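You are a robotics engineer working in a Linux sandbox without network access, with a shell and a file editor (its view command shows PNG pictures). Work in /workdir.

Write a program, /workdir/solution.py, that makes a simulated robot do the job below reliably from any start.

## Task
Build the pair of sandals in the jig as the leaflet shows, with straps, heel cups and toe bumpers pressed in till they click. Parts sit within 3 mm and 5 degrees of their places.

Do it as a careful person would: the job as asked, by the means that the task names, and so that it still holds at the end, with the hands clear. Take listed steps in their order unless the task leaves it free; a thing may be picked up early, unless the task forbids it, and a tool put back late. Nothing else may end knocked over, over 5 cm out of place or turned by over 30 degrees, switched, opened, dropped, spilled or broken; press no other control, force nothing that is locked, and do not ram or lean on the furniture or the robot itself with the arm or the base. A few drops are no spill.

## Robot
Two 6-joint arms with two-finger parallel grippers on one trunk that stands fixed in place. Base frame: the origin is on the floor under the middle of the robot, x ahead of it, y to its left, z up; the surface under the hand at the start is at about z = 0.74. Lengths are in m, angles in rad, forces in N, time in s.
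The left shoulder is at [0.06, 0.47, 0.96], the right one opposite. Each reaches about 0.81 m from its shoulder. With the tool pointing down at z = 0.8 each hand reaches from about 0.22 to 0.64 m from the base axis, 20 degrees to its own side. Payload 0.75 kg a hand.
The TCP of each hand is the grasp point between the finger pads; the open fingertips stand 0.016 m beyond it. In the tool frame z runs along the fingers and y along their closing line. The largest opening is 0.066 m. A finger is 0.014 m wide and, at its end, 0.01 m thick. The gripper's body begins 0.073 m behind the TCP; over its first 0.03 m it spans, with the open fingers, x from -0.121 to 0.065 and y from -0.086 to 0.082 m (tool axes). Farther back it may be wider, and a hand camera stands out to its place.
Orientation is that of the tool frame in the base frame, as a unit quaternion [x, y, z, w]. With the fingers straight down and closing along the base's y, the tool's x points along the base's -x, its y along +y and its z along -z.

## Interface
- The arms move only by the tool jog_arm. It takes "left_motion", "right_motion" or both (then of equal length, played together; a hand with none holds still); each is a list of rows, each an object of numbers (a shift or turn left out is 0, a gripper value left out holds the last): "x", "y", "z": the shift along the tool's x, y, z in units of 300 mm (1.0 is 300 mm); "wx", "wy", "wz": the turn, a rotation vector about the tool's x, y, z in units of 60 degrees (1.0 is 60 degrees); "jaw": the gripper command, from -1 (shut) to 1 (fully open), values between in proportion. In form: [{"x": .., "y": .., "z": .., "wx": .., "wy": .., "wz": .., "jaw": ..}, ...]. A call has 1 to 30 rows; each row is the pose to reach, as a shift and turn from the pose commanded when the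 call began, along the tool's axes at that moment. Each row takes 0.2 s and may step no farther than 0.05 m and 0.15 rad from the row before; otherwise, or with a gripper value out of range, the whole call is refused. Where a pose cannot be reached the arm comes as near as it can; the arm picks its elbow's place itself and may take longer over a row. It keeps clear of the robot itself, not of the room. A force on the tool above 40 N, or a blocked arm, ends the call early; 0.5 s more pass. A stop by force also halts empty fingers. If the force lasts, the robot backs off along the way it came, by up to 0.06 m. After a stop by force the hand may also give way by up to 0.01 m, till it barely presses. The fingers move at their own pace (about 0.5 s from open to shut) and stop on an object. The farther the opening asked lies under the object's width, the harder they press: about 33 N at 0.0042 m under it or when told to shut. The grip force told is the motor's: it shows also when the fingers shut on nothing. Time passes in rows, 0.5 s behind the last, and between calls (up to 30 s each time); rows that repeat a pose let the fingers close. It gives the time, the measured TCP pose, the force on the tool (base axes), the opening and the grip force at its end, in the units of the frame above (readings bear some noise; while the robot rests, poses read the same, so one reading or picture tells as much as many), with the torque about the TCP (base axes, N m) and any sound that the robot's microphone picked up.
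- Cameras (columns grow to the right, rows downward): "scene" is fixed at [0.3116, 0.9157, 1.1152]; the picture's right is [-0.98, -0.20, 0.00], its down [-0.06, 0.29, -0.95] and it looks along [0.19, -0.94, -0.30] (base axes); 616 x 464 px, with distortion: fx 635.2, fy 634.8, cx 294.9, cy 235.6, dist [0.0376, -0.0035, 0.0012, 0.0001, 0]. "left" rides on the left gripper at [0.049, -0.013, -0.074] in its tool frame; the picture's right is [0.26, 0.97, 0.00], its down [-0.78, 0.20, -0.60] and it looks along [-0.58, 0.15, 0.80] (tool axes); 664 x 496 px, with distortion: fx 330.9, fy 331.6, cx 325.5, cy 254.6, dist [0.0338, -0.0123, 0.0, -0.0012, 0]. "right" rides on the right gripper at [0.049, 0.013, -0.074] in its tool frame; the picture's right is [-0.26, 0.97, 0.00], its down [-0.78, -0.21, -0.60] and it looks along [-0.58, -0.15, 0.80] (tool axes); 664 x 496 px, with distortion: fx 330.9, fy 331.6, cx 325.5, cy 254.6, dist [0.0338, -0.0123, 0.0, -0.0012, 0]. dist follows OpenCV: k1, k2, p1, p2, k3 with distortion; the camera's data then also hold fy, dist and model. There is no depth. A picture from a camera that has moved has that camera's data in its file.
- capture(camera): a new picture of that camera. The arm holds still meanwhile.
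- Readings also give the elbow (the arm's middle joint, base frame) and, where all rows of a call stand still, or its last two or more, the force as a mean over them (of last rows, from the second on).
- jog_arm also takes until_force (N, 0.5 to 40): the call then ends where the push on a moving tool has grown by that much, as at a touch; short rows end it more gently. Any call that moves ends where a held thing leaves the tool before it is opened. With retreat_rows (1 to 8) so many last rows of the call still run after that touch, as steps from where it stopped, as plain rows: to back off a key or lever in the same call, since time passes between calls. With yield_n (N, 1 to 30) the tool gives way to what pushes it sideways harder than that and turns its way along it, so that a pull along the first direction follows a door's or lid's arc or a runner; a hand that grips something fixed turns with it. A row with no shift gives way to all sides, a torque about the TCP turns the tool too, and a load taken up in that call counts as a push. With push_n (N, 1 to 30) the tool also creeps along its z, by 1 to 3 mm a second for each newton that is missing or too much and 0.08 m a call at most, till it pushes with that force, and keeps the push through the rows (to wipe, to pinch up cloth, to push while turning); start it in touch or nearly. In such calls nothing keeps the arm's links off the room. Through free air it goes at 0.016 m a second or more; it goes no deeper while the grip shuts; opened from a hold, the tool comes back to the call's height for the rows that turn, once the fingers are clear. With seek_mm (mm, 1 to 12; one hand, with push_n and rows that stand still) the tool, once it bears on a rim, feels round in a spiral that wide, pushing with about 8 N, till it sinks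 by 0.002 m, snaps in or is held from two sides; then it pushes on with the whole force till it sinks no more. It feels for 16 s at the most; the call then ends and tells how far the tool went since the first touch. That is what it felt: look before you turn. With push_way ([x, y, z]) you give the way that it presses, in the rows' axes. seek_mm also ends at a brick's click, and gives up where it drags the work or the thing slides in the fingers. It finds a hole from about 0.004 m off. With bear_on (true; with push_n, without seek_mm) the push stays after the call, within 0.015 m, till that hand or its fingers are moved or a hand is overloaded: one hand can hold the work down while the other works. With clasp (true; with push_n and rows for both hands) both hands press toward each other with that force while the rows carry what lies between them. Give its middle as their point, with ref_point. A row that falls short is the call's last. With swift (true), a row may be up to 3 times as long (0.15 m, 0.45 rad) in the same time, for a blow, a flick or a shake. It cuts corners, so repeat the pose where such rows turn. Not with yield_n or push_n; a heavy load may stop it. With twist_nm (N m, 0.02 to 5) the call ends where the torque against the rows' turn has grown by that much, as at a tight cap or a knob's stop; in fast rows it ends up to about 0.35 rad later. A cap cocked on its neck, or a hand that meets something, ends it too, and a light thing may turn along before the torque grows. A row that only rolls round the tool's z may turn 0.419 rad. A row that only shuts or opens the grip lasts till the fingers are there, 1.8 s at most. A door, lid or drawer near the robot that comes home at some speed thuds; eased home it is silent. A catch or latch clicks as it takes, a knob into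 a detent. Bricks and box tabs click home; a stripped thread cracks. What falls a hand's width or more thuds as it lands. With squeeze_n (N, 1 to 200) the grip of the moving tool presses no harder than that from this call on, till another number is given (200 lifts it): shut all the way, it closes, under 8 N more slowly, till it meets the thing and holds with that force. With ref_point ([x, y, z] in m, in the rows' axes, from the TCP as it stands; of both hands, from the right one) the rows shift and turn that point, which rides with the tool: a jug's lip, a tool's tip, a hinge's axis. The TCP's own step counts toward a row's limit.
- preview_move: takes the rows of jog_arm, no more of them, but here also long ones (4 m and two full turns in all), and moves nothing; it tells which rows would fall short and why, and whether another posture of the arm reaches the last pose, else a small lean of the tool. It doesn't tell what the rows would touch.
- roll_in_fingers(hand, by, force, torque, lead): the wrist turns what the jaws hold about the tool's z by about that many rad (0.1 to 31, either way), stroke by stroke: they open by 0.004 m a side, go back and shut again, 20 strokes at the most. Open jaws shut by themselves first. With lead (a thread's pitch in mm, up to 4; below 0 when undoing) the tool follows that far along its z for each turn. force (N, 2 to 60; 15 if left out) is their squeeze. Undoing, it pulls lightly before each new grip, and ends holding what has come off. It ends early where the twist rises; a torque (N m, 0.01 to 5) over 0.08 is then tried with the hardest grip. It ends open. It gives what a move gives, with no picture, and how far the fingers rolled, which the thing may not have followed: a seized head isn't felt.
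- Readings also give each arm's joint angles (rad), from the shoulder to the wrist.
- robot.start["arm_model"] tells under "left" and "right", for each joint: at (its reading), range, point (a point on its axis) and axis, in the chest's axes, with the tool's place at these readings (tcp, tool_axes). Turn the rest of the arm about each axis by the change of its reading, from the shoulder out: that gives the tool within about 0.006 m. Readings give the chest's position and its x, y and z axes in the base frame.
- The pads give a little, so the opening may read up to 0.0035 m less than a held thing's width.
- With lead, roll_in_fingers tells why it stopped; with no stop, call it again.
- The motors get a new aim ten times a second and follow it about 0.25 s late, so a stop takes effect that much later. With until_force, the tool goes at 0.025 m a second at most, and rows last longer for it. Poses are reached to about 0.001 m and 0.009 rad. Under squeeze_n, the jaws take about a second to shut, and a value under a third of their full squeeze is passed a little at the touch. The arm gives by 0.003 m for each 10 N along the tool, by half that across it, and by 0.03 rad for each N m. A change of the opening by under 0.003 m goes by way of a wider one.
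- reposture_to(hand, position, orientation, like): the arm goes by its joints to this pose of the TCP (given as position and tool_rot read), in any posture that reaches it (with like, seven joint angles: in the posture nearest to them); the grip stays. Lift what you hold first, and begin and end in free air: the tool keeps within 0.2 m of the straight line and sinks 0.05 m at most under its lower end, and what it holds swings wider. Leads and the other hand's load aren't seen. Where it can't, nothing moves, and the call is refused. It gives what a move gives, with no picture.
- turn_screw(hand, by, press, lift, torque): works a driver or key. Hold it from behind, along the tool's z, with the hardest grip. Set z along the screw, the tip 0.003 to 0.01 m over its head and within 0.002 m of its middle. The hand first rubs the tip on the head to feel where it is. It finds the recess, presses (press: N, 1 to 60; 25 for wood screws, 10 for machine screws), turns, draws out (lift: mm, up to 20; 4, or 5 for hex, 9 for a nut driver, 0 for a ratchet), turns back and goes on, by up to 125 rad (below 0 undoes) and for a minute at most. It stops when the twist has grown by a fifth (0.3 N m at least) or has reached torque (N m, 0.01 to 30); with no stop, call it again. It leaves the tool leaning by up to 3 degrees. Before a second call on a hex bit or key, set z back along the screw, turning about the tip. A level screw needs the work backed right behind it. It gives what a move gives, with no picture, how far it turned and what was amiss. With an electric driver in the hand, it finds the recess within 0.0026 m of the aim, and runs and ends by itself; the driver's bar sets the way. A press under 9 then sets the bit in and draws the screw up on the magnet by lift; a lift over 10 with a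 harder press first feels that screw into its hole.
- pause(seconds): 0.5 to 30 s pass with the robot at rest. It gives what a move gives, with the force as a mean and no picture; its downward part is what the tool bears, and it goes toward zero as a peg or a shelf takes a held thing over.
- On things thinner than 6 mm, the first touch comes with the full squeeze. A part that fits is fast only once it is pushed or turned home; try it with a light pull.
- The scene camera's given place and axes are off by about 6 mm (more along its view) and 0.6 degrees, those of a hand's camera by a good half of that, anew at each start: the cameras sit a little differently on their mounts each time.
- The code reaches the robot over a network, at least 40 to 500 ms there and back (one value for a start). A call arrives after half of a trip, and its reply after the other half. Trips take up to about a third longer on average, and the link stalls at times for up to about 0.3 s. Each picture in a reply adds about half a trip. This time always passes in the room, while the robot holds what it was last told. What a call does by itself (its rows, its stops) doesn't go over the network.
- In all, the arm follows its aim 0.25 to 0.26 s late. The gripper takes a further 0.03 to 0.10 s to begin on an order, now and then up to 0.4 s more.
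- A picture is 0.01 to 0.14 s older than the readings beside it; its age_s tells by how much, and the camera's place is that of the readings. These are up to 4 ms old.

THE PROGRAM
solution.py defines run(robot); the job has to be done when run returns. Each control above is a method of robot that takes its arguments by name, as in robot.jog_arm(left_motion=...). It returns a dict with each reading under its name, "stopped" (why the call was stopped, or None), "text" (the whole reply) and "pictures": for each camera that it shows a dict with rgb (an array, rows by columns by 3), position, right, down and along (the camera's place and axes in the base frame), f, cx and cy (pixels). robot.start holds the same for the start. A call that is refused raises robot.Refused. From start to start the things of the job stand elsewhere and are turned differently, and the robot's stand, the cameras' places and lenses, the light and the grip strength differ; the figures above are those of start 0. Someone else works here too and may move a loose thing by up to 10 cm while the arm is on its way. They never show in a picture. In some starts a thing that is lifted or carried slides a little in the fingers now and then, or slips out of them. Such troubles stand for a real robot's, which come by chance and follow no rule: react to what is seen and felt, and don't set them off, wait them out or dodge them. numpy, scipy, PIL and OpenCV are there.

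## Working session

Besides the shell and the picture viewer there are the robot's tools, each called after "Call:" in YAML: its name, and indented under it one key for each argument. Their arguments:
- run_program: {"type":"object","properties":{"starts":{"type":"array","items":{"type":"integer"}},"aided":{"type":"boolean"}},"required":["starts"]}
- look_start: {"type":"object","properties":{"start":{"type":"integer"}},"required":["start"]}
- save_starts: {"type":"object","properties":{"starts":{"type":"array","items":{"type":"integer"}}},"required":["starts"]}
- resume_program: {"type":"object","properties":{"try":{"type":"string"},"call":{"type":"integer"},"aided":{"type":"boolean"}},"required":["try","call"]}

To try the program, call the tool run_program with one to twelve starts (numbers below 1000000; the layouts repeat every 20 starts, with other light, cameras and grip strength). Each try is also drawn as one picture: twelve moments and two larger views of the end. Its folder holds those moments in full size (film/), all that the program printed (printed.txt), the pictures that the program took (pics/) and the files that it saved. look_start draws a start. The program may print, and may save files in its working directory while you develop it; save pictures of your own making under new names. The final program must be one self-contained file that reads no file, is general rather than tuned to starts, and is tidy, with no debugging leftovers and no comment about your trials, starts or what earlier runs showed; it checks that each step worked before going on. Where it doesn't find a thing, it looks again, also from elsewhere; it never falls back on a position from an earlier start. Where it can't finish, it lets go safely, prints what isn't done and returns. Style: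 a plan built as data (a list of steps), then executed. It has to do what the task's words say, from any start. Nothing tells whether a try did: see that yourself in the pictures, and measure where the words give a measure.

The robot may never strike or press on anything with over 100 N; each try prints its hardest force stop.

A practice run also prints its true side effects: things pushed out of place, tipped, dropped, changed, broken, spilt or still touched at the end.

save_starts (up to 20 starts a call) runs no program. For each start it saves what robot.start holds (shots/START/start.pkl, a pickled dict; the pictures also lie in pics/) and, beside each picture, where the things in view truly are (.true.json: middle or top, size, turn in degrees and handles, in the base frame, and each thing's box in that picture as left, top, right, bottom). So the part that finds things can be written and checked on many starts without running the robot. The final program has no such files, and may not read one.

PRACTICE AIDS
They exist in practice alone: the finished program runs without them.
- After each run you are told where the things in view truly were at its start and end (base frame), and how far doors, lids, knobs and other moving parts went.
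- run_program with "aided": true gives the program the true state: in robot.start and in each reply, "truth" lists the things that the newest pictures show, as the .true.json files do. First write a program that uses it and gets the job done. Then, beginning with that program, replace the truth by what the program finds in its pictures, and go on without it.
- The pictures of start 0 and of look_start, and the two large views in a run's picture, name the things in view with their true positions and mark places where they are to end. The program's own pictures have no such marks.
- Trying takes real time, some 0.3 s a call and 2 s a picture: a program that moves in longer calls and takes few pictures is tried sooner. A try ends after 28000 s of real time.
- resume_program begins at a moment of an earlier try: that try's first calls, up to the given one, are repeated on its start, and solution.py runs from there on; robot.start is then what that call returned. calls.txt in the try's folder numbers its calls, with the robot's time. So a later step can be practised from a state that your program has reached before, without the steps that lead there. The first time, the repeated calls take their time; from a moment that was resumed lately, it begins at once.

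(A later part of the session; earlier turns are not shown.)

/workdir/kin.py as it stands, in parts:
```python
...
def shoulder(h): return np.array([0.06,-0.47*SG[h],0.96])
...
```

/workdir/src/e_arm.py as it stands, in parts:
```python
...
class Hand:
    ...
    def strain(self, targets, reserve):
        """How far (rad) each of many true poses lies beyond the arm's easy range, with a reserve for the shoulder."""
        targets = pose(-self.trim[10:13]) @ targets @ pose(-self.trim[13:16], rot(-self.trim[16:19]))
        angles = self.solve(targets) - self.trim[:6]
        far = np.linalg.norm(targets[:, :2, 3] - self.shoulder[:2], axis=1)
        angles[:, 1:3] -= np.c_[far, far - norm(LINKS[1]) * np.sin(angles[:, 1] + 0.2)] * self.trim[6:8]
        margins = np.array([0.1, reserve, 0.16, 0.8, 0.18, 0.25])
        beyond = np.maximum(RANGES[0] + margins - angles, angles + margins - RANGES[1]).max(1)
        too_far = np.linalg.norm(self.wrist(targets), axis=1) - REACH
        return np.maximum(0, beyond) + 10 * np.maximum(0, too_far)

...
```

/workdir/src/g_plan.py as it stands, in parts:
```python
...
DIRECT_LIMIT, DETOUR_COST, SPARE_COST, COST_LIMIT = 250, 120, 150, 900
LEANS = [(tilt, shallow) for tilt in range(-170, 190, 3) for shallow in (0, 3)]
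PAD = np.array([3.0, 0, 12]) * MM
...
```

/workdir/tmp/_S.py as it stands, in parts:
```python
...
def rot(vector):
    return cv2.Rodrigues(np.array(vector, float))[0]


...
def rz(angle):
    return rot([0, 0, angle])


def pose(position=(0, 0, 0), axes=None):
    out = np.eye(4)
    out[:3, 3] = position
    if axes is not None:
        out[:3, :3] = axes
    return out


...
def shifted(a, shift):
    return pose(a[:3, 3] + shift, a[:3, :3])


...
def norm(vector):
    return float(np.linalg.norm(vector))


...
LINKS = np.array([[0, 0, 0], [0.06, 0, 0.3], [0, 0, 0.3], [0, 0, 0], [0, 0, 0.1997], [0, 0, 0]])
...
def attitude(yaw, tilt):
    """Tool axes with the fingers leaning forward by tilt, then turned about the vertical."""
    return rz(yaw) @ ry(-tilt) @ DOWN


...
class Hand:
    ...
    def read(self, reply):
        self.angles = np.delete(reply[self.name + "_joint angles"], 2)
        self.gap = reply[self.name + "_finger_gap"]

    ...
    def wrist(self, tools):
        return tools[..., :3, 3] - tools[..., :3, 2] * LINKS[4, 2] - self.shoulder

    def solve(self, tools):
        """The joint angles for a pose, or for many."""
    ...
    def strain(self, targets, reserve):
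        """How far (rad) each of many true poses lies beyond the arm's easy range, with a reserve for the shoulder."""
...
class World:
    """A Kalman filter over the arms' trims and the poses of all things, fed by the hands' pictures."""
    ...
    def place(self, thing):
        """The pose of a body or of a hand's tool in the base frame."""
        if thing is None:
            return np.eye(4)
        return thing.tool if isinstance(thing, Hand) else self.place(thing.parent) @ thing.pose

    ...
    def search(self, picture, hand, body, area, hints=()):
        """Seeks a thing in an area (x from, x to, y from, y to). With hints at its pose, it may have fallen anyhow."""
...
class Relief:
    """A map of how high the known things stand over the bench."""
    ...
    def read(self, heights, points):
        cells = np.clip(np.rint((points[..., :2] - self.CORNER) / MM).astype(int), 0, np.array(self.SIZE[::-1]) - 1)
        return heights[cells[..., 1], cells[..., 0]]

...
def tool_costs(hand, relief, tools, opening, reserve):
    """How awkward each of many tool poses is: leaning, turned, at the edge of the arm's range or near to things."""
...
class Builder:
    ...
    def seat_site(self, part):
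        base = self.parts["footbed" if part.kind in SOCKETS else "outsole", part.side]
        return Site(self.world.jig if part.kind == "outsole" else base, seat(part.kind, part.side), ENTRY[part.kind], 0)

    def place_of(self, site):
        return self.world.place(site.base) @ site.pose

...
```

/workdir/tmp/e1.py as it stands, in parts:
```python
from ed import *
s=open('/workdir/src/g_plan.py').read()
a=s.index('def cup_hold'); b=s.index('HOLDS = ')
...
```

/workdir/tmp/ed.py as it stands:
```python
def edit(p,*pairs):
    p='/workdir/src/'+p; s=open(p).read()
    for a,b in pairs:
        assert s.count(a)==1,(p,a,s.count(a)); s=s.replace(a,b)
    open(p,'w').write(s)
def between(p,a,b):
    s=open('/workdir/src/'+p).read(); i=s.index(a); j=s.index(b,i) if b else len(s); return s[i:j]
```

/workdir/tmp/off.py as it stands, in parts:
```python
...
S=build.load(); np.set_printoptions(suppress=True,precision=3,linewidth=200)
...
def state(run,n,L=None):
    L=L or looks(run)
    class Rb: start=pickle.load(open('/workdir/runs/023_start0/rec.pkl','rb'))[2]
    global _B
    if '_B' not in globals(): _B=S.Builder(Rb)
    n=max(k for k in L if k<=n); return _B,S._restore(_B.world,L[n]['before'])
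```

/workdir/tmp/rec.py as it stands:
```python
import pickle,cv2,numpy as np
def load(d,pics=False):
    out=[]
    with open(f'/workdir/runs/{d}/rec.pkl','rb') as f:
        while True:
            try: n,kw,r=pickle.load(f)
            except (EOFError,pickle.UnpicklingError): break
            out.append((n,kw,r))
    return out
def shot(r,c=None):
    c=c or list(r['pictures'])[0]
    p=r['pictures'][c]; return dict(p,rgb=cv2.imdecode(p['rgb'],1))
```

```bash
cd /workdir && cat src/f_world.py; cat dev.py; cat tmp/t28.py
```

```text
# ---------------------------------------------------------------- what is known of the bench

Fit = namedtuple("Fit", "view information pull quality count extra merit", defaults=[None, None])


def spread(shift, turn):
    """A covariance from standard deviations in mm and degrees."""
    return np.diag(np.r_[np.array(shift) * MM, np.array(turn) * DEG] ** 2)


def lever(arm):
    """Takes a nudge about one point to the same nudge about a point that lies at arm from it."""
    out = np.eye(6)
    out[:3, 3:] = -np.cross(np.eye(3), arm)
    return out


NOTHING = np.zeros((6, 6))
FIT_ERROR = spread([0.12, 0.12, 0.25], [0.12, 0.12, 0.08])
FOUND = spread([8, 8, 0.05], [0.02, 0.02, 8])
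LOOSE = spread([1, 1, 0], [0, 0, 1])
RELEASED = spread([2, 2, 3], [2, 2, 2])
HELD = spread([0.15, 0.05, 0.15], [0.15, 0.4, 0.15])
SLID = spread([3.5, 0.4, 3.5], [1.5, 8, 1.5])
SEATED = spread([0.3, 0.3, 0.1], [0.1, 0.1, 0.4])
FALLEN = spread([8, 8, 1], [3, 3, 8])
CROOKED = spread([4, 4, 5], [9, 9, 6])
GOOD = 0.45


def coarse_search(picture, contour, view, covariance, random):
    """The likeliest placing of a contour among those that the covariance allows, by the colours alone."""
    contour = Contour(*(column[::len(contour.pixel) // 110 + 1] for column in contour))
    arms = contour.point @ view[:3, :3].T
    weight = np.linalg.inv(covariance)
    mean, scatter = np.zeros(6), covariance * 1.7
    for _ in range(7):
        deltas = np.vstack([mean, random.multivariate_normal(mean, scatter, 240, method="eigh")])
        turns = Rotation.from_rotvec(deltas[:, 3:]).as_matrix()
        pixels = picture.project(arms @ turns.transpose(0, 2, 1) + (view[:3, 3] + deltas[:, :3])[:, None])
        width = np.sqrt(np.mean(np.sum((pixels - pixels[0]) * contour.across, 2) ** 2))
        blur = next(b for b in (2, 4, 8, 14) if width < 3 * b or b == 14)
        scores = picture.agreement(contour, pixels, blur) / len(arms) - 0.002 * np.sum(deltas @ weight * deltas, 1)
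        best = deltas[np.argsort(-scores)[:20]]
        mean, scatter = best[:10].mean(0), np.cov(best.T) * 1.2 + scatter * 0.1
        if width < 2.5:
            break
    return nudged(view, mean)


def edge_slopes(picture, contour, view):
    """How far each contour point moves along its normal (px) for a nudge of the view."""
    arms = contour.point @ view[:3, :3].T
    along = np.einsum("ni,nij->nj", contour.across, picture.slopes(arms + view[:3, 3]))
    return np.c_[along, np.cross(arms, along)]


def fit_edges(picture, outline, expected, covariance, view):
    """Draws a view onto the picture's edges. outline(view) gives the contour."""
    weight = np.linalg.inv(covariance)
    for reach in (7, 4, 3):
        contour = outline(view)
        if len(contour.pixel) < 10:
            return None
        offsets, clarity = picture.find_edges(contour, reach)
        slopes, start, step = edge_slopes(picture, contour, view), difference(view, expected), np.zeros(6)
        for scale in (reach / 2, reach / 3, reach / 4):
            misses = offsets - slopes @ step
            weights = clarity / (contour.doubt ** 2 + 0.3) / (1 + (misses / np.hypot(scale, contour.doubt / 2)) ** 2) ** 2
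            information = slopes.T @ (slopes * weights[:, None]) / 3
            pull = slopes.T @ (weights * offsets) / 3 + information @ start
            step = np.linalg.solve(information + weight, pull) - start
        view = nudged(expected, start + step)
    hits = np.minimum(2 * clarity, 1) * np.exp(-0.5 * (offsets - slopes @ step) ** 2 / (0.6 + contour.doubt ** 2))
    return Fit(view, information, pull, float(hits.mean()), float(hits.sum()))


def calibrate_mount(hand, picture):
    """Places the hand's camera by the edges of the open fingers. Tells whether they were seen."""
    def outline(view):
        points, ways = [], []
        for side in (1, -1):
            front, back, outer, inner = finger_points(hand.gap, side)[:4]
            for a, b, shares in ((outer, front, (0.5, 0.97, 14)), (front, back, (0.25, 0.75, 5)),
                                 (back, inner, (0.04, 0.6, 14))):
                points.append(a + np.linspace(*shares)[:, None] * (b - a))
                ways.append(np.tile((a - b) * side * 0.01, (shares[2], 1)))
        points = np.vstack(points)
        pixels = picture.project(apply(view, points))
        across = unit(picture.project(apply(view, points + np.vstack(ways))) - pixels)[:, ::-1] * [1, -1]
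        count = len(points)
        return Contour(points, pixels, across, np.full(count, "black", object), np.zeros(count, bool), np.full(count, 0.3))

    expected, covariance = inverse(MOUNTS[hand.name]), spread([3, 3, 4], [0.25] * 3)
    picture.unmask()
    start = coarse_search(picture, outline(expected), expected, covariance, np.random.default_rng(0))
    fit = fit_edges(picture, outline, expected, covariance, start)
    if fit is None or fit.quality < 0.6:
        return False
    hand.mount = inverse(fit.view)
    return True


class World:
    """A Kalman filter over the arms' trims and the poses of all things, fed by the hands' pictures."""

    def __init__(self, robot):
        self.link = Link(robot)
        self.hands = {1: Hand(self.link, "left"), -1: Hand(self.link, "right")}
        self.jig, self.rack = Body("jig", 0, jig_prisms()), Body("rack", 0, rack_prisms())
        self.parts = {(kind, side): Body(kind, side, part_prisms(kind, side)) for kind in COLOURS for side in (1, -1)}
        self.bodies = [self.jig, self.rack, *self.parts.values()]
        size = 0
        for thing in (*self.hands.values(), *self.bodies):
            length = len(TRIM_DOUBT) if isinstance(thing, Hand) else 6
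            thing.slot, size = slice(size, size + length), size + length
        self.covariance = np.zeros((size, size))
        for hand in self.hands.values():
            self.covariance[hand.slot, hand.slot] = np.diag(TRIM_DOUBT ** 2)
        self.random = np.random.default_rng(0)

    @property
    def midline(self):
        """The y that parts the left hand's half of the bench from the right hand's."""
        return 0.0 if self.jig.pose is None else self.jig.pose[1, 3]

    def place(self, thing):
        """The pose of a body or of a hand's tool in the base frame."""
        if thing is None:
            return np.eye(4)
        return thing.tool if isinstance(thing, Hand) else self.place(thing.parent) @ thing.pose

    def put(self, body, parent, relative, covariance):
        body.parent, body.pose = parent, relative
        self.covariance[body.slot], self.covariance[:, body.slot] = 0, 0
        self.loosen(body, covariance)

    def hand_over(self, body, parent, covariance):
        self.put(body, parent, inverse(self.place(parent)) @ self.place(body), covariance)

    def lose(self, body):
        if body.pose is not None:
            body.last_place = self.place(body)
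        for child in self.known():
            if child.parent is body:
                self.hand_over(child, body.parent, SEATED * 9)
        self.put(body, None, None, NOTHING)

    def level(self, body, height):
        """Takes it as known that a body lies flat at a height in its parent."""
        up = body.pose[:3, 2]
        miss = np.r_[0, 0, body.pose[2, 3] - height, np.cross(UP, up)]
        information = np.linalg.pinv(spread([0, 0, 0.1], [0.05, 0.05, 0]))
        self.update(np.eye(len(self.covariance))[body.slot], information, -information @ miss)

    def loosen(self, body, covariance):
        self.covariance[body.slot, body.slot] += covariance

    def known(self):
        return [body for body in self.bodies if body.pose is not None]

    def slopes(self, hand, body):
        """How the body's pose in the camera's frame changes with the state."""
        out = np.zeros((6, len(self.covariance)))
        origin, thing = self.place(body)[:3, 3], body
        while isinstance(thing, Body):
            out[:, thing.slot] = lever(origin - self.place(thing)[:3, 3]) @ turned(self.place(thing.parent)[:3, :3])
            thing = thing.parent
        for arm, sign in ((thing, 1), (hand, -1)):
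            if arm is not None:
                tool, slopes = arm.true_pose(arm.angles)
                out[:, arm.slot] += sign * lever(origin - tool[:3, 3]) @ slopes
        return turned(hand.camera[:3, :3].T) @ out

    def update(self, slopes, information, pull):
        shared = self.covariance @ slopes.T
        gain = shared @ np.linalg.inv(np.eye(len(pull)) + information @ slopes @ shared)
        change = gain @ pull
        self.covariance -= gain @ information @ shared.T
        self.covariance = (self.covariance + self.covariance.T) / 2
        for hand in self.hands.values():
            hand.trim += change[hand.slot]
        for body in self.known():
            body.pose = nudged(body.pose, change[body.slot])

    def fit(self, picture, hand, body, extras):
        """Fits a body, if it is in view. Each extra covariance of its pose is drawn on only for a clearly better fit."""
        back = inverse(hand.camera)
        views = {other: back @ self.place(other) for other in self.known()}
        expected, slopes = views[body], self.slopes(hand, body)

        def outline(view):
            moved = view @ inverse(expected)
            along = [body] + [other for other in views if body.parent is None or other.parent is body]
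            return picture.contour(body, list(views), {**views, **{other: moved @ views[other] for other in along}})

        contour = outline(expected)
        if len(contour.pixel) < 14:
            return None
        moves, fits = edge_slopes(picture, contour, expected), []
        for level, added in enumerate([NOTHING, *extras]):
            if level > 1 and any(fit.quality > 0.7 for fit in fits):
                break
            covariance = slopes @ self.covariance @ slopes.T + slopes[:, body.slot] @ added @ slopes[:, body.slot].T + FIT_ERROR
            scatter = np.sqrt(np.percentile(np.sum(moves @ covariance * moves, 1), 90))
            starts = [fit.view for fit in fits[-1:]] or [expected] * int(scatter < 5)
            if scatter > 2.5:
                starts.append(coarse_search(picture, contour, expected, covariance, self.random))
            for start in starts:
                fit = fit_edges(picture, outline, expected, covariance, start)
                if fit:
                    fits.append(fit._replace(extra=added, merit=fit.quality - 0.1 * level))
        return max(fits, key=lambda fit: fit.merit, default=None)

    def accept(self, hand, body, fit):
        damping = np.linalg.inv(np.eye(6) + fit.information @ FIT_ERROR)
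        self.loosen(body, fit.extra)
        self.update(self.slopes(hand, body), damping @ fit.information, damping @ fit.pull)

    def track(self, picture, hand, body, extras=()):
        """Feeds the filter with a body's place in a picture. Tells whether it was seen."""
        fit = self.fit(picture, hand, body, extras)
        body.quality = fit.quality if fit else 0
        if fit and fit.quality > GOOD - 0.1 * (body.kind == "shank") and fit.count > 12:
            self.accept(hand, body, fit)
            picture.seen.add(body)
        return body in picture.seen

    def snap(self, hand):
        shot = self.link.call("capture", camera=hand.name)["pictures"][hand.name]
        if hand.gains is None:
            hand.gains = white_balance(shot["rgb"])
        picture = Picture(shot, hand.gains)
        picture.mask_fingers(hand.mount, hand.gap)
        moved = 1 if hand.looked_from is None else norm(difference(hand.tool, hand.looked_from) * [1, 1, 1, 0.2, 0.2, 0.2])
        kept, hand.looked_from = 0.75 * np.exp(-moved / 0.1), hand.tool
        rows = np.arange(len(self.covariance))[hand.slot][WANDER]
        hand.trim[WANDER] *= kept
        self.covariance[rows] *= kept
        self.covariance[:, rows] *= kept
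        self.covariance[rows, rows] += (1 - kept ** 2) * TRIM_DOUBT[WANDER] ** 2
        return picture

    def look(self, hand, subject=None, extras=(), distance=0.2):
        """Takes a picture and fits the things near the tool; the subject may be off by extra covariances."""
        picture = self.snap(hand)
        for body in self.known():
            tip = apply(inverse(self.place(body)), hand.tool[:3, 3])
            if body.parent is None and body.side:
                self.loosen(body, LOOSE)
            if norm(np.clip(tip, *body.box) - tip) < distance and body is not subject and not isinstance(body.parent, Hand):
                self.track(picture, hand, body)
        if subject is not None:
            self.track(picture, hand, subject, extras)
        if hand.load is not None:
            self.loosen(hand.load, HELD)
            self.track(picture, hand, hand.load, [SLID, CROOKED])
        return picture

    def candidates(self, picture, hand, body, area, face, ground):
        """Poses in an area at which the body, resting on a face, matches the colours best."""
        cell, eye = body.cell, hand.camera[:3, 3]
        solid = body.solid @ face.T
        height = 0.6 * np.ptp(solid[:, 2])
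        solid = solid - [*(face @ body.middle)[:2], solid[:, 2].min() + height]
        xs, ys = np.meshgrid(np.arange(*area[:2], cell), np.arange(*area[2:], cell))
        points = np.dstack([xs, ys, ground(np.dstack([xs, ys])) + height])
        seen = apply(inverse(hand.camera), points)
        pixels, like = picture.project(seen), picture.likeness(body.prisms[0].colour)
        usual = min(np.median(like[picture.clear > 0]), 0.7)
        like = sample((like - usual) / (1 - usual) * picture.clear, pixels) * (seen[..., 2] > 0.03)
        twin = self.parts.get((body.kind, -body.side))
        if twin is not None and twin.pose is not None:
            back = inverse(self.place(twin))
            like[twin.hides(apply(back, eye), apply(back, 2 * points.reshape(-1, 3) - eye)).reshape(xs.shape)] = 0
        sight = points.reshape(-1, 3)[np.argmax(cv2.GaussianBlur(like, (0, 0), body.radius / cell / 2))] - eye
        half, found = int(1.5 * body.radius / cell) + 5, []
        for turn in np.arange(-40, 41, 10) if body is self.jig else np.arange(0, 360, 12):
            spots = solid @ rz(turn * DEG).T
            cells = np.rint((spots - spots[:, 2:] * sight / sight[2])[:, :2] / cell).astype(int) + half
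            inside = np.zeros((2 * half + 1,) * 2, np.float32)
            inside[tuple(np.clip(cells, 0, 2 * half).T[::-1])] = 1
            ring = cv2.dilate(inside, np.ones((7, 7))) - inside
            scores = cv2.filter2D(like, -1, inside / inside.sum() - 0.8 * ring / ring.sum(), borderType=cv2.BORDER_CONSTANT)
            for _ in range(2):
                at = np.unravel_index(np.argmax(scores), scores.shape)
                found.append((scores[at], *(points[at] - UP * height), turn * DEG))
                scores[np.hypot(xs - xs[at], ys - ys[at]) < 0.03] = 0
        chosen = []
        for score, *spot, turn in sorted(found, reverse=True):
            new = all(norm(spot - other) > 0.015 or np.cos(turn - angle) < 0.8 for other, angle in chosen)
            if new and score > max(0.15, 0.7 * max(found)[0]):
                chosen.append((np.array(spot), turn))
        return [body.resting(spot, rz(turn) @ face) for spot, turn in chosen[:5]]

    def search(self, picture, hand, body, area, hints=()):
        """Seeks a thing in an area (x from, x to, y from, y to). With hints at its pose, it may have fallen anyhow."""
        self.put(body, None, None, NOTHING)
        ground, doubt = Relief(self).ground, FALLEN if hints else FOUND * (25 if body is self.jig else 1)
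        twin, trials = self.parts.get((body.kind, -body.side)), []
        faces = [UPRIGHT] + TOPPLED.get(body.kind, []) * bool(hints)
        guesses = [guess for face in faces for guess in self.candidates(picture, hand, body, area, face, ground)]
        for guess in [*guesses, *hints]:
            self.put(body, None, guess, doubt)
            fit = self.fit(picture, hand, body, [CROOKED] * bool(hints))
            if fit and fit.quality > GOOD and fit.count > (100 if body.radius > 0.05 else 14):
                middle = apply(hand.camera @ fit.view, body.middle)
                if twin is None or twin.pose is None or norm(apply(self.place(twin), twin.middle) - middle) > 0.012:
                    trials.append((fit.count * fit.merit ** 2, fit, guess))
        if not trials:
            self.put(body, None, None, NOTHING)
            return False
        _, fit, guess = max(trials, key=lambda trial: trial[0])
        self.put(body, None, guess, doubt)
        self.accept(hand, body, fit)
        body.quality = fit.quality
        picture.seen.add(body)
        return True




# ================= development harness (not part of the final program)
import pickle as _pk, time as _tm, sys as _sys, os as _os, traceback as _tb
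_INJECT = @INJECT@
_RESUME = @RESUME@


class _Rec:
    def __init__(self, robot):
        self._r, self.start, self.Refused, self.n, self.t, self.pics = robot, robot.start, robot.Refused, 0, 0, 0
        self.f, self.last, self.truth = open("rec.pkl", "wb"), robot.start, robot.start.get("truth")
        self._dump("start", {}, robot.start)

    def _dump(self, name, kw, r):
        r = dict(r)
        if r.get("pictures"):
            r["pictures"] = {c: dict(p, rgb=cv2.imencode(".png", p["rgb"], [cv2.IMWRITE_PNG_COMPRESSION, 1])[1]) for c, p in r["pictures"].items()}
        _pk.dump((name, kw, r), self.f); self.f.flush()

    def __getattr__(self, name):
        def call(**kw):
            r = getattr(self._r, name)(**kw)
            self.n += 1; self.t = r.get("time", self.t); self.pics += name == "capture"
            self.last = r if name != "capture" else self.last
            if r.get("stopped") or r.get("heard") or "out of reach" in r["text"]:
                print(f"   !! [{self.n}]", r.get("stopped"), r.get("heard"), "REACH" * ("out of reach" in r["text"]), r.get("left_contact_force"), r.get("right_contact_force"))
            self._dump(name, kw, r)
            return r
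        return call


def _note(self, *words):
    print(f"[{self.link.robot.n}]", *[round(w, 4 if w < 0.07 else 2) if isinstance(w, float) else w for w in words], flush=True)


World.note = _note
_name = lambda t: None if t is None else t.name if isinstance(t, Hand) else str(t)


def _state(w):
    return dict(cov=w.covariance.copy(), clicks=w.link.clicks, hands={h.name: dict({k: v for k, v in vars(h).items() if k not in ("link", "load")}, load=_name(h.load)) for h in w.hands.values()},
                bodies={str(x): (_name(x.parent), x.pose, x.askew, x.last_place) for x in w.bodies})


def _restore(w, st):
    things = {None: None, **{h.name: h for h in w.hands.values()}, **{str(x): x for x in w.bodies}}
    w.covariance, w.link.clicks = st["cov"].copy(), st["clicks"]
    for h in w.hands.values():
        vars(h).update(st["hands"][h.name]); h.load = things[h.load]; h.trim = h.trim.copy()
    for x in w.bodies:
        parent, x.pose, x.askew, x.last_place = st["bodies"][str(x)]; x.parent = things[parent]
    return things


_look, _do, _send, _run = World.look, Builder.do, Hand.send, run
_looks, _drops, _rng = [], {}, np.random.default_rng()


def _look2(self, hand, subject=None, extra=(), distance=0.2):
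    _pk.dump(dict(n=self.link.robot.n + 1, before=_state(self), hand=hand.name, subject=_name(subject), extra=extra, distance=distance,
                  caller=_sys._getframe(1).f_code.co_name), _looks[0])
    _looks[0].flush()
    return _look(self, hand, subject, extra, distance)


def _do2(self, step):
    self.world.note("== STEP", step.action, *[a for a in step.arguments if not isinstance(a, dict)])
    return _do(self, step)


def _send2(self, rows, openings=()):
    name = str(self.load)
    if self.load is not None and name in _drops and len(rows) > 2:
        _drops[name] -= 1
        if _drops[name] < 0:
            del _drops[name]
            rows, load, self.load = rows[:_rng.integers(1, len(rows) + 1)], self.load, None
            print("   !! INJECT", name)
            _send(self, rows + [rows[-1]] * 5, [0] * len(rows) + [min(OPEN, self.gap + 0.012)] * 3)
            self.load, rows, openings = load, [self.command] * 3, ()
    return _send(self, rows, openings)


def _init2(self, robot):
    _init(self, robot)
    if _RESUME:
        import base64, zlib
        first, st = _pk.loads(zlib.decompress(base64.b64decode(_RESUME)))
        _restore(self.world, st)
        del PLAN[:first]


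_init = Builder.__init__
World.look, Builder.do, Hand.send, Builder.__init__ = _look2, _do2, _send2, _init2


def run(robot):
    np.set_printoptions(suppress=True, linewidth=200)
    cv2.setNumThreads(1)
    t = _tm.time()
    out, rec = _sys.stdout, _Rec(robot)
    _looks[:] = [open("looks.pkl", "wb")]
    _drops.clear()
    for kinds, count in _INJECT:
        for name in _rng.choice([s + k for k in kinds for s in ("left ", "right ")], count, replace=False):
            _drops[str(name)] = _rng.integers(1, 5) if name.split(" ", 1)[1] in SOCKETS else _rng.integers(0, 3)
    _sys.stdout = open("log.txt", "w")
    try:
        _run(rec)
    except BaseException:
        _tb.print_exc(file=_sys.stdout)
        print("CRASH", _tb.format_exc()[-300:], file=out)
    _sys.stdout.close()
    _sys.stdout = out
    print(*[l.strip()[:60] for l in open("log.txt") if l.startswith(("Trouble", "Not done", "Both"))][-6:])
    print("calls", rec.n, "pics", rec.pics, "real", round(_tm.time() - t), "cpu", round(_tm.process_time()))
from off import *
import glob,time
S.World.note=lambda s,*a:print('  ',*a)
B,T=state('024_start35',316); W=B.world; part=T['left heel cup']
t=time.time(); m=S.plan_move(W,part,B.seat_site(part),S.Counter()); print(time.time()-t)
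for d in sorted(glob.glob('/workdir/runs/024_start*')+glob.glob('/workdir/runs/020_start*')):
    run=d.split('/')[-1]; n=int(re.search(r'\[(\d+)\] == STEP fit heel cup 1',open(d+'/log.txt').read()).group(1))
    B,T=state(run,n); W=B.world; part=T['left heel cup']; print(run,end='')
    S.best_move(W,S.Relief(W,[part]),part,S.HOLDS[part.kind],[B.seat_site(part)],S.Counter())
```

```bash
cd /workdir/tmp && cat off.py t27.py && sed -i 's/^B,T=state(.024_start35.*$//; s/^t=time.time(); m=.*$//' t28.py && time python t28.py
```

```text
"""offline helper: S module with dev state restore"""
import sys,pickle,re; sys.path[:0]=['/workdir/tmp','/workdir']
import rec,build,numpy as np,cv2
S=build.load(); np.set_printoptions(suppress=True,precision=3,linewidth=200)
dev=open('/workdir/dev.py').read()
exec(dev[dev.index('_name = lambda'):dev.index('_look, _do')],S.__dict__)
S.World.note=lambda s,*a: print(*[tuple(np.round(np.hstack([np.ravel(v) for v in x[:1]]),0).tolist()) if isinstance(x,S.Hold) else x for x in a])
def looks(run):
    out={}
    with open(f'/workdir/runs/{run}/looks.pkl','rb') as f:
        while True:
            try: d=pickle.load(f); out[d['n']]=d
            except EOFError: return out
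_c={}
def at(run,n):
    if run not in _c: _c.clear(); _c[run]=(rec.load(run),looks(run))
    R,L=_c[run]
    class Rb: start=R[0][2]
    B=S.Builder(Rb); n=max(k for k in L if k<=n); things=S._restore(B.world,L[n]['before'])
    hand=things[L[n]['hand']]; shot=rec.shot(R[n][2])
    pic=S.Picture(shot,hand.gains if hand.gains is not None else S.white_balance(shot['rgb'])); pic.mask_fingers(hand.mount,hand.gap)
    return B,things,hand,pic,shot
def draw(B,hand,pic,shot,bodies,label='',crop=None,scale=1):
    W=B.world; im=shot['rgb'][...,::-1].copy(); im=cv2.resize(im,None,fx=2,fy=2,interpolation=cv2.INTER_CUBIC)
    back=S.inverse(hand.camera); views={o:back@W.place(o) for o in W.known()}
    for b in bodies:
        if b.pose is None: continue
        for x,y in pic.contour(b,list(views),views).pixel: cv2.circle(im,(int(x*2+1),int(y*2+1)),1,(0,255,255),-1)
    if crop: im=im[2*crop[1]:2*crop[3],2*crop[0]:2*crop[2]]
    im=cv2.resize(im,None,fx=scale/2,fy=scale/2,interpolation=cv2.INTER_AREA); cv2.putText(im,label,(4,14),0,.45,(255,255,255),1); return im
def sheet(ims,n,name='m1.png'):
    ims=ims+[ims[0]*0]*(-len(ims)%n); cv2.imwrite(name,np.vstack([np.hstack(ims[i:i+n]) for i in range(0,len(ims),n)]))
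def relook(run,n):
    B,T,h,p,shot=at(run,n); L=_c[run][1]; n=max(k for k in L if k<=n); d=L[n]
    class Rb:
        def capture(self,camera): return {'pictures':{camera:shot}}
        Refused=KeyError
    B.world.link.robot=Rb()
    return B,T,h,p,shot,(lambda:B.world.look(h,None if T[d['subject']] is h.load else T[d['subject']],([d['extra']]*int(d['extra'].any()) if isinstance(d['extra'],np.ndarray) else d['extra']),d['distance']))
def state(run,n,L=None):
    L=L or looks(run)
    class Rb: start=pickle.load(open('/workdir/runs/023_start0/rec.pkl','rb'))[2]
    global _B
    if '_B' not in globals(): _B=S.Builder(Rb)
    n=max(k for k in L if k<=n); return _B,S._restore(_B.world,L[n]['before'])
from off import *
import glob
S.World.note=lambda *a:None
for d in sorted(glob.glob('/workdir/runs/024_start*')+glob.glob('/workdir/runs/020_start*')):
    run=d.split('/')[-1]; n=int(re.search(r'\[(\d+)\] == STEP fit heel cup 1',open(d+'/log.txt').read()).group(1))
    B,T=state(run,n); W=B.world; part=T['left heel cup']; out=[]
    for hand in (T['right'],T['left']):
        row=[]
        for z in (32.5,30,27.5,25,22):
            best=9
            for hd in (38,42,46,50,54):
                s=-hand.side
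                frame=S.pose(np.array((5,s*18.2,z))*S.MM,S.rz(s*hd*S.DEG))
                tools=W.place(part)@np.array([frame@S.pose(axes=S.attitude(0,t*S.DEG))@S.pose(-S.PAD) for t in range(44,66)])
                st=hand.strain(tools,0.012); 
                if hd==42: s42=st.min()
                best=min(best,st.min())
            row.append('%d/%d'%(s42*1000,best*1000))
        out.append(' '.join(row))
    print(run[:3],run[9:],'|'.join(out))
020_start0   plan left heel cup right [ 4. 18. 30.  8. 44.  0.] (52, 3) cost 208 start 36 end 23 site 0 1
020_start1   plan left heel cup right [ 6. 19. 28.  8. 44.  0.] (52, 0) cost 153 start 66 end 22 site 0 1
020_start11   plan left heel cup right [ 6. 19. 28.  8. 44.  0.] (52, 3) cost 199 start 67 end 22 site 0 1
020_start16   plan left heel cup right [ 2. 16. 32.  8. 45.  0.] (52, 3) cost 254 start 26 end 23 site 0 1
020_start17   plan left heel cup right [ 4. 18. 30.  8. 44.  0.] (52, 0) cost 155 start 28 end 22 site 0 1
020_start18   plan left heel cup right [ 2. 16. 32.  8. 45.  0.] (52, 3) cost 340 start 111 end 23 site 0 1
020_start19   plan left heel cup right [ 4. 18. 30.  8. 44.  0.] (52, 3) cost 237 start 65 end 22 site 0 1
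020_start2   plan left heel cup right [ 6. 19. 28.  8. 44.  0.] (52, 0) cost 110 start 22 end 22 site 0 1
020_start3   plan left heel cup right [ 2. 16. 32.  8. 45.  0.] (52, 3) cost 255 start 26 end 22 site 0 1
020_start5   plan left heel cup right [ 6. 19. 28.  8. 44.  0.] (52, 0) cost 116 start 29 end 22 site 0 1
020_start6   plan left heel cup right [ 6. 19. 28.  8. 44.  0.] (55, 0) cost 155 start 66 end 24 site 0 1
020_start8   plan left heel cup right [ 6. 19. 28.  8. 44.  0.] (52, 0) cost 131 start 44 end 22 site 0 1
024_start20   plan left heel cup right [ 6. 19. 28.  8. 44.  0.] (52, 3) cost 173 start 41 end 22 site 0 1
024_start21   plan left heel cup right [ 6. 19. 28.  8. 44.  0.] (52, 0) cost 141 start 54 end 22 site 0 1
024_start23   plan left heel cup right [ 4. 18. 30.  8. 44.  0.] (55, 0) cost 218 start 32 end 81 site 0 1
024_start24   plan left heel cup right [ 4. 18. 30.  8. 44.  0.] (52, 0) cost 156 start 28 end 22 site 0 1
024_start26   plan left heel cup right [ 6. 19. 28.  8. 44.  0.] (55, 0) cost 157 start 60 end 32 site 0 1
024_start27   plan left heel cup right [ 2. 16. 32.  8. 45.  0.] (52, 3) cost 254 start 26 end 22 site 0 1
024_start28   plan left heel cup right [ 6. 19. 28.  8. 44.  0.] (52, 0) cost 117 start 30 end 22 site 0 1
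024_start29   plan left heel cup right [ 6. 19. 28.  8. 44.  0.] (52, 0) cost 118 start 31 end 22 site 0 1
024_start30   plan left heel cup right [ 2. 16. 32.  8. 45.  0.] (52, 3) cost 323 start 95 end 22 site 0 1
024_start32   plan left heel cup right [ 6. 19. 28.  8. 44.  0.] (52, 3) cost 188 start 55 end 22 site 0 1
024_start33   plan left heel cup right [ 6. 19. 28.  8. 44.  0.] (52, 0) cost 111 start 24 end 22 site 0 1
024_start35   plan left heel cup right [ 6. 19. 28.  8. 44.  0.] (52, 0) cost 110 start 23 end 22 site 0 1
real	1m17.090s
user	1m16.548s
sys	0m0.576s
```

```bash
cd /workdir/tmp && cat > t29.py <<'E'
from off import *
import glob
S.World.note=lambda *a:None
for run in ('020_start16','020_start18','020_start3','024_start27','024_start30','024_start23','020_start0'):
    d='/workdir/runs/'+run; n=int(re.search(r'\[(\d+)\] == STEP fit heel cup 1',open(d+'/log.txt').read()).group(1))
    B,T=state(run,n); W=B.world; part=T['left heel cup']; hand=T['right']; rel=S.Relief(W,[part])
    print(run, np.round(W.place(part)[:3,3],4), np.round(hand.trim[:10],3))
    frame=S.pose(np.array((5.5,18.6,28.5))*S.MM,S.rz(44*S.DEG))
    ts=np.arange(46,64,1)
    tl=np.array([frame@S.pose(axes=S.attitude(0,t*S.DEG))@S.pose(-S.PAD) for t in ts])
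    tools=W.place(part)@tl
    print('  strain',np.round(hand.strain(tools,0.012)*1000).astype(int))
    print('  far   ',np.round((np.linalg.norm(hand.wrist(tools),axis=1)-S.REACH)*1000).astype(int))
    print('  j5    ',np.round((hand.solve(tools)-hand.trim[:6])[:,4]*100).astype(int))
    print('  j2    ',np.round((hand.solve(tools)-hand.trim[:6])[:,1]*100).astype(int))
    print('  j3    ',np.round((hand.solve(tools)-hand.trim[:6])[:,2]*100).astype(int))
    print('  start ',np.round(S.tool_costs(hand,rel,tools,0.026,0.012)))
    print('  end   ',np.round(S.tool_costs(hand,rel,S.shifted(B.place_of(B.seat_site(part)),S.UP*.002)@tl,0.026,0.06)))
E
python t29.py
```

```text
020_start16 [0.654 0.032 0.763] [ 0.048  0.013 -0.014 -0.015 -0.    -0.023 -0.009  0.002  0.011 -0.014]
  strain [262 237 213 189 166 141  97  60  27  11   4   0   0   4  32  56  77  92]
  far    [45 43 40 38 36 34 31 29 27 25 23 22 20 18 17 15 14 12]
  j5     [60 57 55 53 51 49 47 45 43 40 38 36 34 32 30 28 26 24]
  j2     [124 124 125 125 126 126 127 127 128 128 129 129 130 130 131 131 132 132]
  j3     [51 51 51 51 51 51 51 51 51 51 51 51 51 51 51 51 51 51]
  start  [ inf  inf  inf  inf  inf  inf 354. 227. 121.  72.  46.  33.  31.  43. 134. 218. 289. 341.]
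  end    [ 20.  20.  21.  21.  22.  22.  23.  23.  24. 202. 365.  inf  inf  inf  inf  inf  inf  inf]
020_start18 [ 0.634 -0.024  0.763] [-0.034  0.003 -0.006  0.052 -0.011 -0.042 -0.008 -0.005  0.007  0.003]
  strain [286 261 237 213 190 168 141  99  64  35  26  19  12   7  21  48  71  89]
  far    [ -6  -8 -11 -13 -15 -17 -20 -22 -24 -26 -28 -29 -31 -33 -34 -36 -37 -39]
  j5     [54 50 46 43 39 36 32 29 26 23 20 17 14 12 10 10 10 11]
  j2     [120 119 117 116 115 115 114 113 113 112 112 112 111 111 111 111 111 111]
  j3     [61 65 69 72 75 77 80 82 84 86 88 90 92 93 95 96 97 98]
  start  [ inf  inf  inf  inf  inf  inf  inf 361. 241. 151. 121.  97.  77.  60. 100. 190. 269. 332.]
  end    [ 19.  20.  20.  21.  21.  22.  22.  23. 205. 393.  inf  inf  inf  inf  inf  inf  inf  inf]
020_start3 [ 0.65  -0.003  0.763] [ 0.02  -0.004 -0.003 -0.055 -0.016  0.023  0.007 -0.013 -0.     0.002]
  strain [269 244 219 196 172 148 104  66  32  14   5   0   0   0  11  35  55  70]
  far    [ 20  18  15  13  11   8   6   4   2   0  -2  -4  -5  -7  -9 -10 -11 -13]
  j5     [61 59 56 54 52 50 48 46 44 41 37 34 30 27 24 21 18 16]
  j2     [126 126 127 127 128 128 129 129 130 130 129 128 127 126 126 125 125 124]
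  j3     [50 50 50 50 50 50 50 50 50 50 54 57 60 63 65 67 69 71]
  start  [ inf  inf  inf  inf  inf  inf 376. 247. 139.  79.  52.  33.  32.  30.  63. 146. 215. 266.]
  end    [ 19.  20.  20.  21.  21.  22.  22.  23.  23. 124. 287. 428.  inf  inf  inf  inf  inf  inf]
024_start27 [ 0.631 -0.021  0.763] [-0.018 -0.003  0.005  0.003 -0.016 -0.052  0.003 -0.014 -0.    -0.007]
  strain [268 244 219 196 172 140  98  61  29  14   6   0   0   0  22  46  67  81]
  far    [ -6  -9 -11 -13 -16 -18 -20 -22 -24 -26 -28 -30 -32 -33 -35 -36 -38 -39]
  j5     [55 51 47 43 39 36 32 29 26 23 20 17 15 12 11 10 10 11]
  j2     [120 119 118 117 116 115 114 113 113 113 112 112 112 111 111 111 111 111]
  j3     [61 65 68 71 74 77 79 82 84 86 88 89 91 92 94 95 97 98]
  start  [ inf  inf  inf  inf  inf  inf 356. 232. 128.  79.  53.  34.  32.  31. 101. 184. 254. 304.]
  end    [ 19.  20.  20.  21.  21.  22.  22.  23.  23. 185. 351.  inf  inf  inf  inf  inf  inf  inf]
024_start30 [ 0.647 -0.017  0.763] [-0.02   0.006  0.004 -0.011 -0.024 -0.053 -0.001 -0.004 -0.014 -0.007]
  strain [288 263 239 215 191 169 131  91  56  25  12   5   0   0   0  24  46  62]
  far    [  9   7   4   2   0  -2  -5  -7  -9 -11 -13 -14 -16 -18 -19 -21 -22 -24]
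  j5     [61 59 57 55 52 48 44 40 36 33 29 26 23 20 17 15 13 11]
  j2     [125 125 126 126 127 125 123 122 121 120 120 119 119 118 118 118 117 117]
  j3     [50 50 50 50 50 55 58 62 65 68 70 73 75 77 79 80 82 83]
  start  [ inf  inf  inf  inf  inf  inf  inf 331. 213. 115.  74.  50.  34.  32.  31. 108. 183. 240.]
  end    [ 19.  20.  20.  21.  21.  22.  22.  23.  53. 247. 416.  inf  inf  inf  inf  inf  inf  inf]
024_start23 [0.656 0.001 0.763] [ 0.026 -0.003 -0.    -0.056 -0.018  0.021  0.006 -0.015 -0.    -0.009]
  strain [259 234 210 186 163 129  87  51  19  10   3   0   0   0  18  41  59  71]
  far    [27 25 23 20 18 16 14 11  9  7  6  4  2  0 -1 -3 -4 -6]
  j5     [61 59 57 55 53 50 48 46 44 42 40 38 35 33 30 27 24 21]
  j2     [126 126 127 127 128 128 129 129 130 130 131 131 132 132 131 131 130 129]
  j3     [50 50 50 50 50 50 50 50 50 50 50 50 50 50 53 56 58 60]
  start  [ inf  inf  inf  inf  inf  inf 319. 198.  98.  68.  43.  33.  31.  30.  87. 165. 228. 269.]
  end    [ 19.  20.  20.  21.  21.  22.  22.  23.  23.  90. 248. 387.  inf  inf  inf  inf  inf  inf]
020_start0 [0.646 0.018 0.763] [ 0.053  0.008  0.002 -0.066 -0.002 -0.01  -0.002 -0.003 -0.005 -0.01 ]
  strain [247 223 199 175 144 101  63  30   5   0   0   0   0  14  40  61  78  89]
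  far    [31 28 26 24 21 19 17 15 13 11  9  7  5  4  2  1 -1 -2]
  j5     [60 57 55 53 51 49 47 45 42 40 38 36 34 32 30 28 25 22]
  j2     [125 125 125 126 126 127 127 128 128 129 129 130 130 131 132 132 132 131]
  j3     [50 50 50 50 50 50 50 50 50 50 50 50 50 50 50 50 51 54]
  start  [ inf  inf  inf  inf  inf 364. 237. 127.  50.  32.  30.  28.  27.  75. 161. 236. 294. 330.]
  end    [ 20.  20.  21.  21.  22.  22.  23.  23.  24. 149. 304. 440.  inf  inf  inf  inf  inf  inf]
```

```bash
cd /workdir/tmp && cat > t29.py <<'E'
from off import *
import glob
S.World.note=lambda *a:None
def joints(self,targets):
    targets = S.pose(-self.trim[10:13]) @ targets @ S.pose(-self.trim[13:16], S.rot(-self.trim[16:19]))
    angles = self.solve(targets) - self.trim[:6]
    far = np.linalg.norm(targets[:, :2, 3] - self.shoulder[:2], axis=1)
    angles[:, 1:3] -= np.c_[far, far - S.norm(S.LINKS[1]) * np.sin(angles[:, 1] + 0.2)] * self.trim[6:8]
    return np.c_[angles,np.linalg.norm(self.wrist(targets), axis=1) - S.REACH]
for run in ('020_start16','020_start18','024_start30'):
    d='/workdir/runs/'+run; n=int(re.search(r'\[(\d+)\] == STEP fit heel cup 1',open(d+'/log.txt').read()).group(1))
    B,T=state(run,n); W=B.world; part=T['left heel cup']; hand=T['right']; rel=S.Relief(W,[part])
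    print(run, np.round(W.place(part)[:3,3],4), np.round(hand.trim[10:19],3))
    frame=S.pose(np.array((5.5,18.6,28.5))*S.MM,S.rz(44*S.DEG))
    ts=np.arange(50,61,2)
    tl=np.array([frame@S.pose(axes=S.attitude(0,t*S.DEG))@S.pose(-S.PAD) for t in ts])
    print(np.c_[ts,joints(hand,W.place(part)@tl),joints(hand,B.place_of(B.seat_site(part))@tl)].round(3))
E
python t29.py
```

```text
020_start16 [0.654 0.032 0.763] [ 0.033  0.012  0.    -0.001  0.001  0.001 -0.002 -0.003 -0.   ]
[[50.     0.661  1.267  0.514  0.181  0.507 -0.191  0.002  1.069  0.677  1.717 -1.939  0.249  2.184 -0.157]
 [52.     0.66   1.253  0.563  0.212  0.439 -0.222 -0.002  1.072  0.681  1.737 -2.114  0.284  2.361 -0.161]
 [54.     0.659  1.228  0.633  0.262  0.36  -0.273 -0.007  1.075  0.686  1.755 -2.247  0.325  2.496 -0.165]
 [56.     0.658  1.211  0.69   0.332  0.29  -0.343 -0.01   1.078  0.692  1.772 -2.348  0.371  2.598 -0.168]
 [58.     0.657  1.198  0.737  0.438  0.225 -0.449 -0.014  1.081  0.7    1.787 -2.425  0.419  2.677 -0.172]
 [60.     0.657  1.19   0.777  0.613  0.168 -0.624 -0.017  1.084  0.709  1.801 -2.485  0.47   2.739 -0.175]]
020_start18 [ 0.634 -0.024  0.763] [-0.018 -0.009 -0.002 -0.    -0.     0.    -0.005  0.003 -0.   ]
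[[50.     0.684  1.276  0.508  0.094  0.51  -0.147  0.004  1.091  0.692  1.7   -1.996  0.264  2.192 -0.155]
 [52.     0.683  1.28   0.519  0.115  0.461 -0.167 -0.001  1.095  0.696  1.72  -2.17   0.298  2.367 -0.159]
 [54.     0.682  1.252  0.596  0.158  0.379 -0.211 -0.005  1.098  0.701  1.738 -2.303  0.339  2.502 -0.163]
 [56.     0.682  1.233  0.657  0.218  0.306 -0.271 -0.008  1.101  0.707  1.755 -2.404  0.384  2.605 -0.166]
 [58.     0.681  1.219  0.706  0.309  0.239 -0.362 -0.012  1.103  0.715  1.77  -2.483  0.432  2.685 -0.169]
 [60.     0.68   1.21   0.748  0.462  0.179 -0.515 -0.015  1.106  0.724  1.783 -2.544  0.482  2.748 -0.172]]
024_start30 [ 0.647 -0.017  0.763] [-0.006  0.003  0.003  0.    -0.     0.001  0.004 -0.01  -0.001]
[[50.     0.66   1.27   0.498  0.181  0.536 -0.162  0.003  1.068  0.682  1.697 -1.934  0.259  2.203 -0.156]
 [52.     0.659  1.264  0.529  0.208  0.477 -0.189 -0.002  1.071  0.686  1.717 -2.12   0.293  2.391 -0.16 ]
 [54.     0.658  1.237  0.604  0.257  0.397 -0.238 -0.006  1.074  0.691  1.736 -2.259  0.335  2.531 -0.164]
 [56.     0.657  1.219  0.663  0.324  0.325 -0.306 -0.01   1.078  0.697  1.753 -2.363  0.381  2.637 -0.168]
 [58.     0.657  1.206  0.712  0.425  0.26  -0.408 -0.013  1.08   0.704  1.768 -2.442  0.43   2.717 -0.171]
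 [60.     0.656  1.197  0.753  0.589  0.201 -0.571 -0.017  1.083  0.713  1.782 -2.503  0.48   2.78  -0.174]]
```

```bash
cd /workdir && cat tmp/x2.py | head -60; grep -h "VARIANT\|variant\|Trouble\|!!" runs/026_start*/log.txt | cut -c1-130 | head -50
```

```text
def _cycle(self, contact, heading):
    world = self.world
    self.part = part = self.parts["heel cup", 1]
    site = Site(world.rack, rack_place("heel cup", 1), PEG + 1e-6, 0)
    if part.pose is None:
        self.locate(part)
    LEANS[:] = [(t, 0) for t in range(52, 60, 3)]
    move = best_move(world, Relief(world, [part]), part, [Hold(contact, PINCH, heading, 60)], [site], Counter())[1]
    world.note("variant", contact, heading)
    if move and self.sight(part, move):
        self.pick(part, move)
        before = part.pose.copy()
        world.look(move.hand)
        world.note("turned", np.round(rotvec(before[:3, :3].T @ part.pose[:3, :3]) / DEG, 1), np.round(apply(inverse(part.pose), [0.009, 0, 0.016]) / MM, 1), round(part.quality, 2), move.hand.gap)
        self.put(move.hand, move.site)
        off = difference(part.last_place, self.place_of(site)) / UNITS
        world.note("back", np.round(off, 1))
        if norm(off[:3]) < 4:
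            world.put(part, world.rack, rack_place("heel cup", 1), SEATED)
            part.askew = False


Builder.cycle = _cycle
CLEAR_OF_RACK = np.array([0, 0, 0.001])
ATTEMPTS = 2
PLAN[5:] = [Step("cycle", [c, h]) for c, h in (((5.5, 18.6, 28.5), 42), ((5.5, 18.6, 28.5), 46), ((4.4, 17.8, 30), 44), ((6.5, 19.1, 27), 44), ((5.5, 18.6, 26), 48), ((7.5, 19.5, 25), 46))]
[13] variant (5.5, 18.6, 28.5) 42
[37] variant (5.5, 18.6, 28.5) 46
[64] variant (4.4, 17.8, 30) 44
[84] variant (6.5, 19.1, 27) 44
[105] variant (5.5, 18.6, 26) 48
[127] variant (7.5, 19.5, 25) 46
[22] variant (5.5, 18.6, 28.5) 42
[47] variant (5.5, 18.6, 28.5) 46
[67] variant (4.4, 17.8, 30) 44
[89] variant (6.5, 19.1, 27) 44
[116] variant (5.5, 18.6, 26) 48
[137] variant (7.5, 19.5, 25) 46
[13] variant (5.5, 18.6, 28.5) 42
[34] variant (5.5, 18.6, 28.5) 46
[68] variant (4.4, 17.8, 30) 44
[92] variant (6.5, 19.1, 27) 44
[114] variant (5.5, 18.6, 26) 48
[139] variant (7.5, 19.5, 25) 46
[13] variant (5.5, 18.6, 28.5) 42
[45] variant (5.5, 18.6, 28.5) 46
[70] variant (4.4, 17.8, 30) 44
[97] variant (6.5, 19.1, 27) 44
[118] variant (5.5, 18.6, 26) 48
[145] variant (7.5, 19.5, 25) 46
Trouble: the right hand did not get to the left heel cup.
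[158] variant (7.5, 19.5, 25) 46
Trouble: the right hand did not get to the left heel cup.
```

```bash
cd /workdir && grep -h " plan " runs/026_start*/log.txt | awk '{print $0}' | sed 's/left heel cup//' | cut -c1-110 | sort | awk '{print}' | cut -d'(' -f2 | sort | uniq -c | sort -k2 | head -30; grep -h " plan left heel cup" runs/024_start*/log.txt | cut -d'(' -f2 | cut -d')' -f1 | sort | uniq -c
```

```text
      2 52, 0) cost 151 start 25 end 23 site 0 1
      1 52, 0) cost 153 start 22 end 22 site 0 1
      2 52, 0) cost 154 start 22 end 22 site 0 1
      1 52, 0) cost 166 start 27 end 35 site 0 1
      1 52, 0) cost 273 start 22 end 22 site 0 1
      1 52, 0) cost 276 start 24 end 23 site 0 1
      1 52, 0) cost 303 start 28 end 46 site 0 1
      1 52, 0) cost 381 start 29 end 45 site 0 1
      1 52, 0) cost 383 start 29 end 47 site 0 1
      1 52, 0) cost 426 start 27 end 32 site 0 1
      1 52, 0) cost 533 start 42 end 82 site 0 1
      1 52, 0) cost 535 start 43 end 83 site 0 1
      1 52, 0) cost 541 start 50 end 82 site 0 1
      1 55, 0) cost 287 start 27 end 25 site 0 1
      1 55, 0) cost 419 start 40 end 79 site 0 1
      1 55, 0) cost 420 start 24 end 24 site 0 1
      1 55, 0) cost 421 start 24 end 24 site 0 1
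      1 55, 0) cost 422 start 25 end 24 site 0 1
      1 55, 0) cost 593 start 70 end 89 site 0 1
      1 55, 0) cost 616 start 29 end 35 site 0 1
      1 58, 0) cost 441 start 30 end 33 site 0 1
      1 58, 0) cost 531 start 33 end 59 site 0 1
      1 58, 0) cost 742 start 48 end 87 site 0 1
      3 52, 0
      9 55, 0
      1 55, 3
```

```bash
cd /workdir/tmp && python - <<'E'
from ed import edit
edit('e_arm.py',("[0.1, reserve, 0.16, 0.8, 0.18, 0.25]","[0.1, reserve, 0.16, 0.6, 0.18, 0.25]"))
edit('g_plan.py',("range(-170, 190, 3)","range(-170, 190, 2)"))
E
time python t28.py | cut -c1-120
```

```text
020_start0   plan left heel cup right [ 6. 19. 28.  8. 44.  0.] (58, 0) cost 123 start 27 end 26 site 0 1
020_start1   plan left heel cup right [ 6. 19. 28.  8. 44.  0.] (54, 0) cost 116 start 28 end 23 site 0 1
020_start11   plan left heel cup right [ 6. 19. 28.  8. 44.  0.] (56, 0) cost 124 start 29 end 24 site 0 1
020_start16   plan left heel cup right [ 6. 19. 28.  8. 44.  0.] (58, 0) cost 128 start 31 end 26 site 0 1
020_start17   plan left heel cup right [ 6. 19. 28.  8. 44.  0.] (54, 0) cost 115 start 27 end 23 site 0 1
020_start18   plan left heel cup right [ 6. 19. 28.  8. 44.  0.] (56, 3) cost 185 start 51 end 24 site 0 1
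020_start19   plan left heel cup right [ 6. 19. 28.  8. 44.  0.] (58, 0) cost 125 start 29 end 25 site 0 1
020_start2   plan left heel cup right [ 6. 19. 28.  8. 44.  0.] (52, 0) cost 110 start 22 end 22 site 0 1
020_start3   plan left heel cup right [ 6. 19. 28.  8. 44.  0.] (58, 0) cost 128 start 32 end 25 site 0 1
020_start5   plan left heel cup right [ 6. 19. 28.  8. 44.  0.] (54, 0) cost 111 start 23 end 23 site 0 1
020_start6   plan left heel cup right [ 6. 19. 28.  8. 44.  0.] (58, 0) cost 127 start 31 end 25 site 0 1
020_start8   plan left heel cup right [ 6. 19. 28.  8. 44.  0.] (54, 0) cost 114 start 25 end 23 site 0 1
024_start20   plan left heel cup right [ 6. 19. 28.  8. 44.  0.] (54, 0) cost 119 start 31 end 23 site 0 1
024_start21   plan left heel cup right [ 6. 19. 28.  8. 44.  0.] (54, 0) cost 116 start 27 end 23 site 0 1
024_start23   plan left heel cup right [ 6. 19. 28.  8. 44.  0.] (58, 0) cost 127 start 31 end 25 site 0 1
024_start24   plan left heel cup right [ 6. 19. 28.  8. 44.  0.] (54, 0) cost 116 start 27 end 23 site 0 1
024_start26   plan left heel cup right [ 6. 19. 28.  8. 44.  0.] (58, 0) cost 126 start 30 end 25 site 0 1
024_start27   plan left heel cup right [ 6. 19. 28.  8. 44.  0.] (58, 0) cost 128 start 32 end 25 site 0 1
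024_start28   plan left heel cup right [ 6. 19. 28.  8. 44.  0.] (54, 0) cost 112 start 24 end 23 site 0 1
024_start29   plan left heel cup right [ 6. 19. 28.  8. 44.  0.] (54, 0) cost 113 start 25 end 23 site 0 1
024_start30   plan left heel cup right [ 6. 19. 28.  8. 44.  0.] (58, 0) cost 130 start 34 end 25 site 0 1
024_start32   plan left heel cup right [ 6. 19. 28.  8. 44.  0.] (56, 0) cost 124 start 29 end 24 site 0 1
024_start33   plan left heel cup right [ 6. 19. 28.  8. 44.  0.] (52, 0) cost 111 start 24 end 22 site 0 1
024_start35   plan left heel cup right [ 6. 19. 28.  8. 44.  0.] (52, 0) cost 110 start 23 end 22 site 0 1
real	1m49.803s
user	1m49.234s
sys	0m0.596s
```

```bash
cd /workdir && python mk.py && df -h . | tail -1 && du -sh runs
```

```text
1958 lines
/dev/vda        252G  4.5G   77G   6% /
3.0G	runs
```

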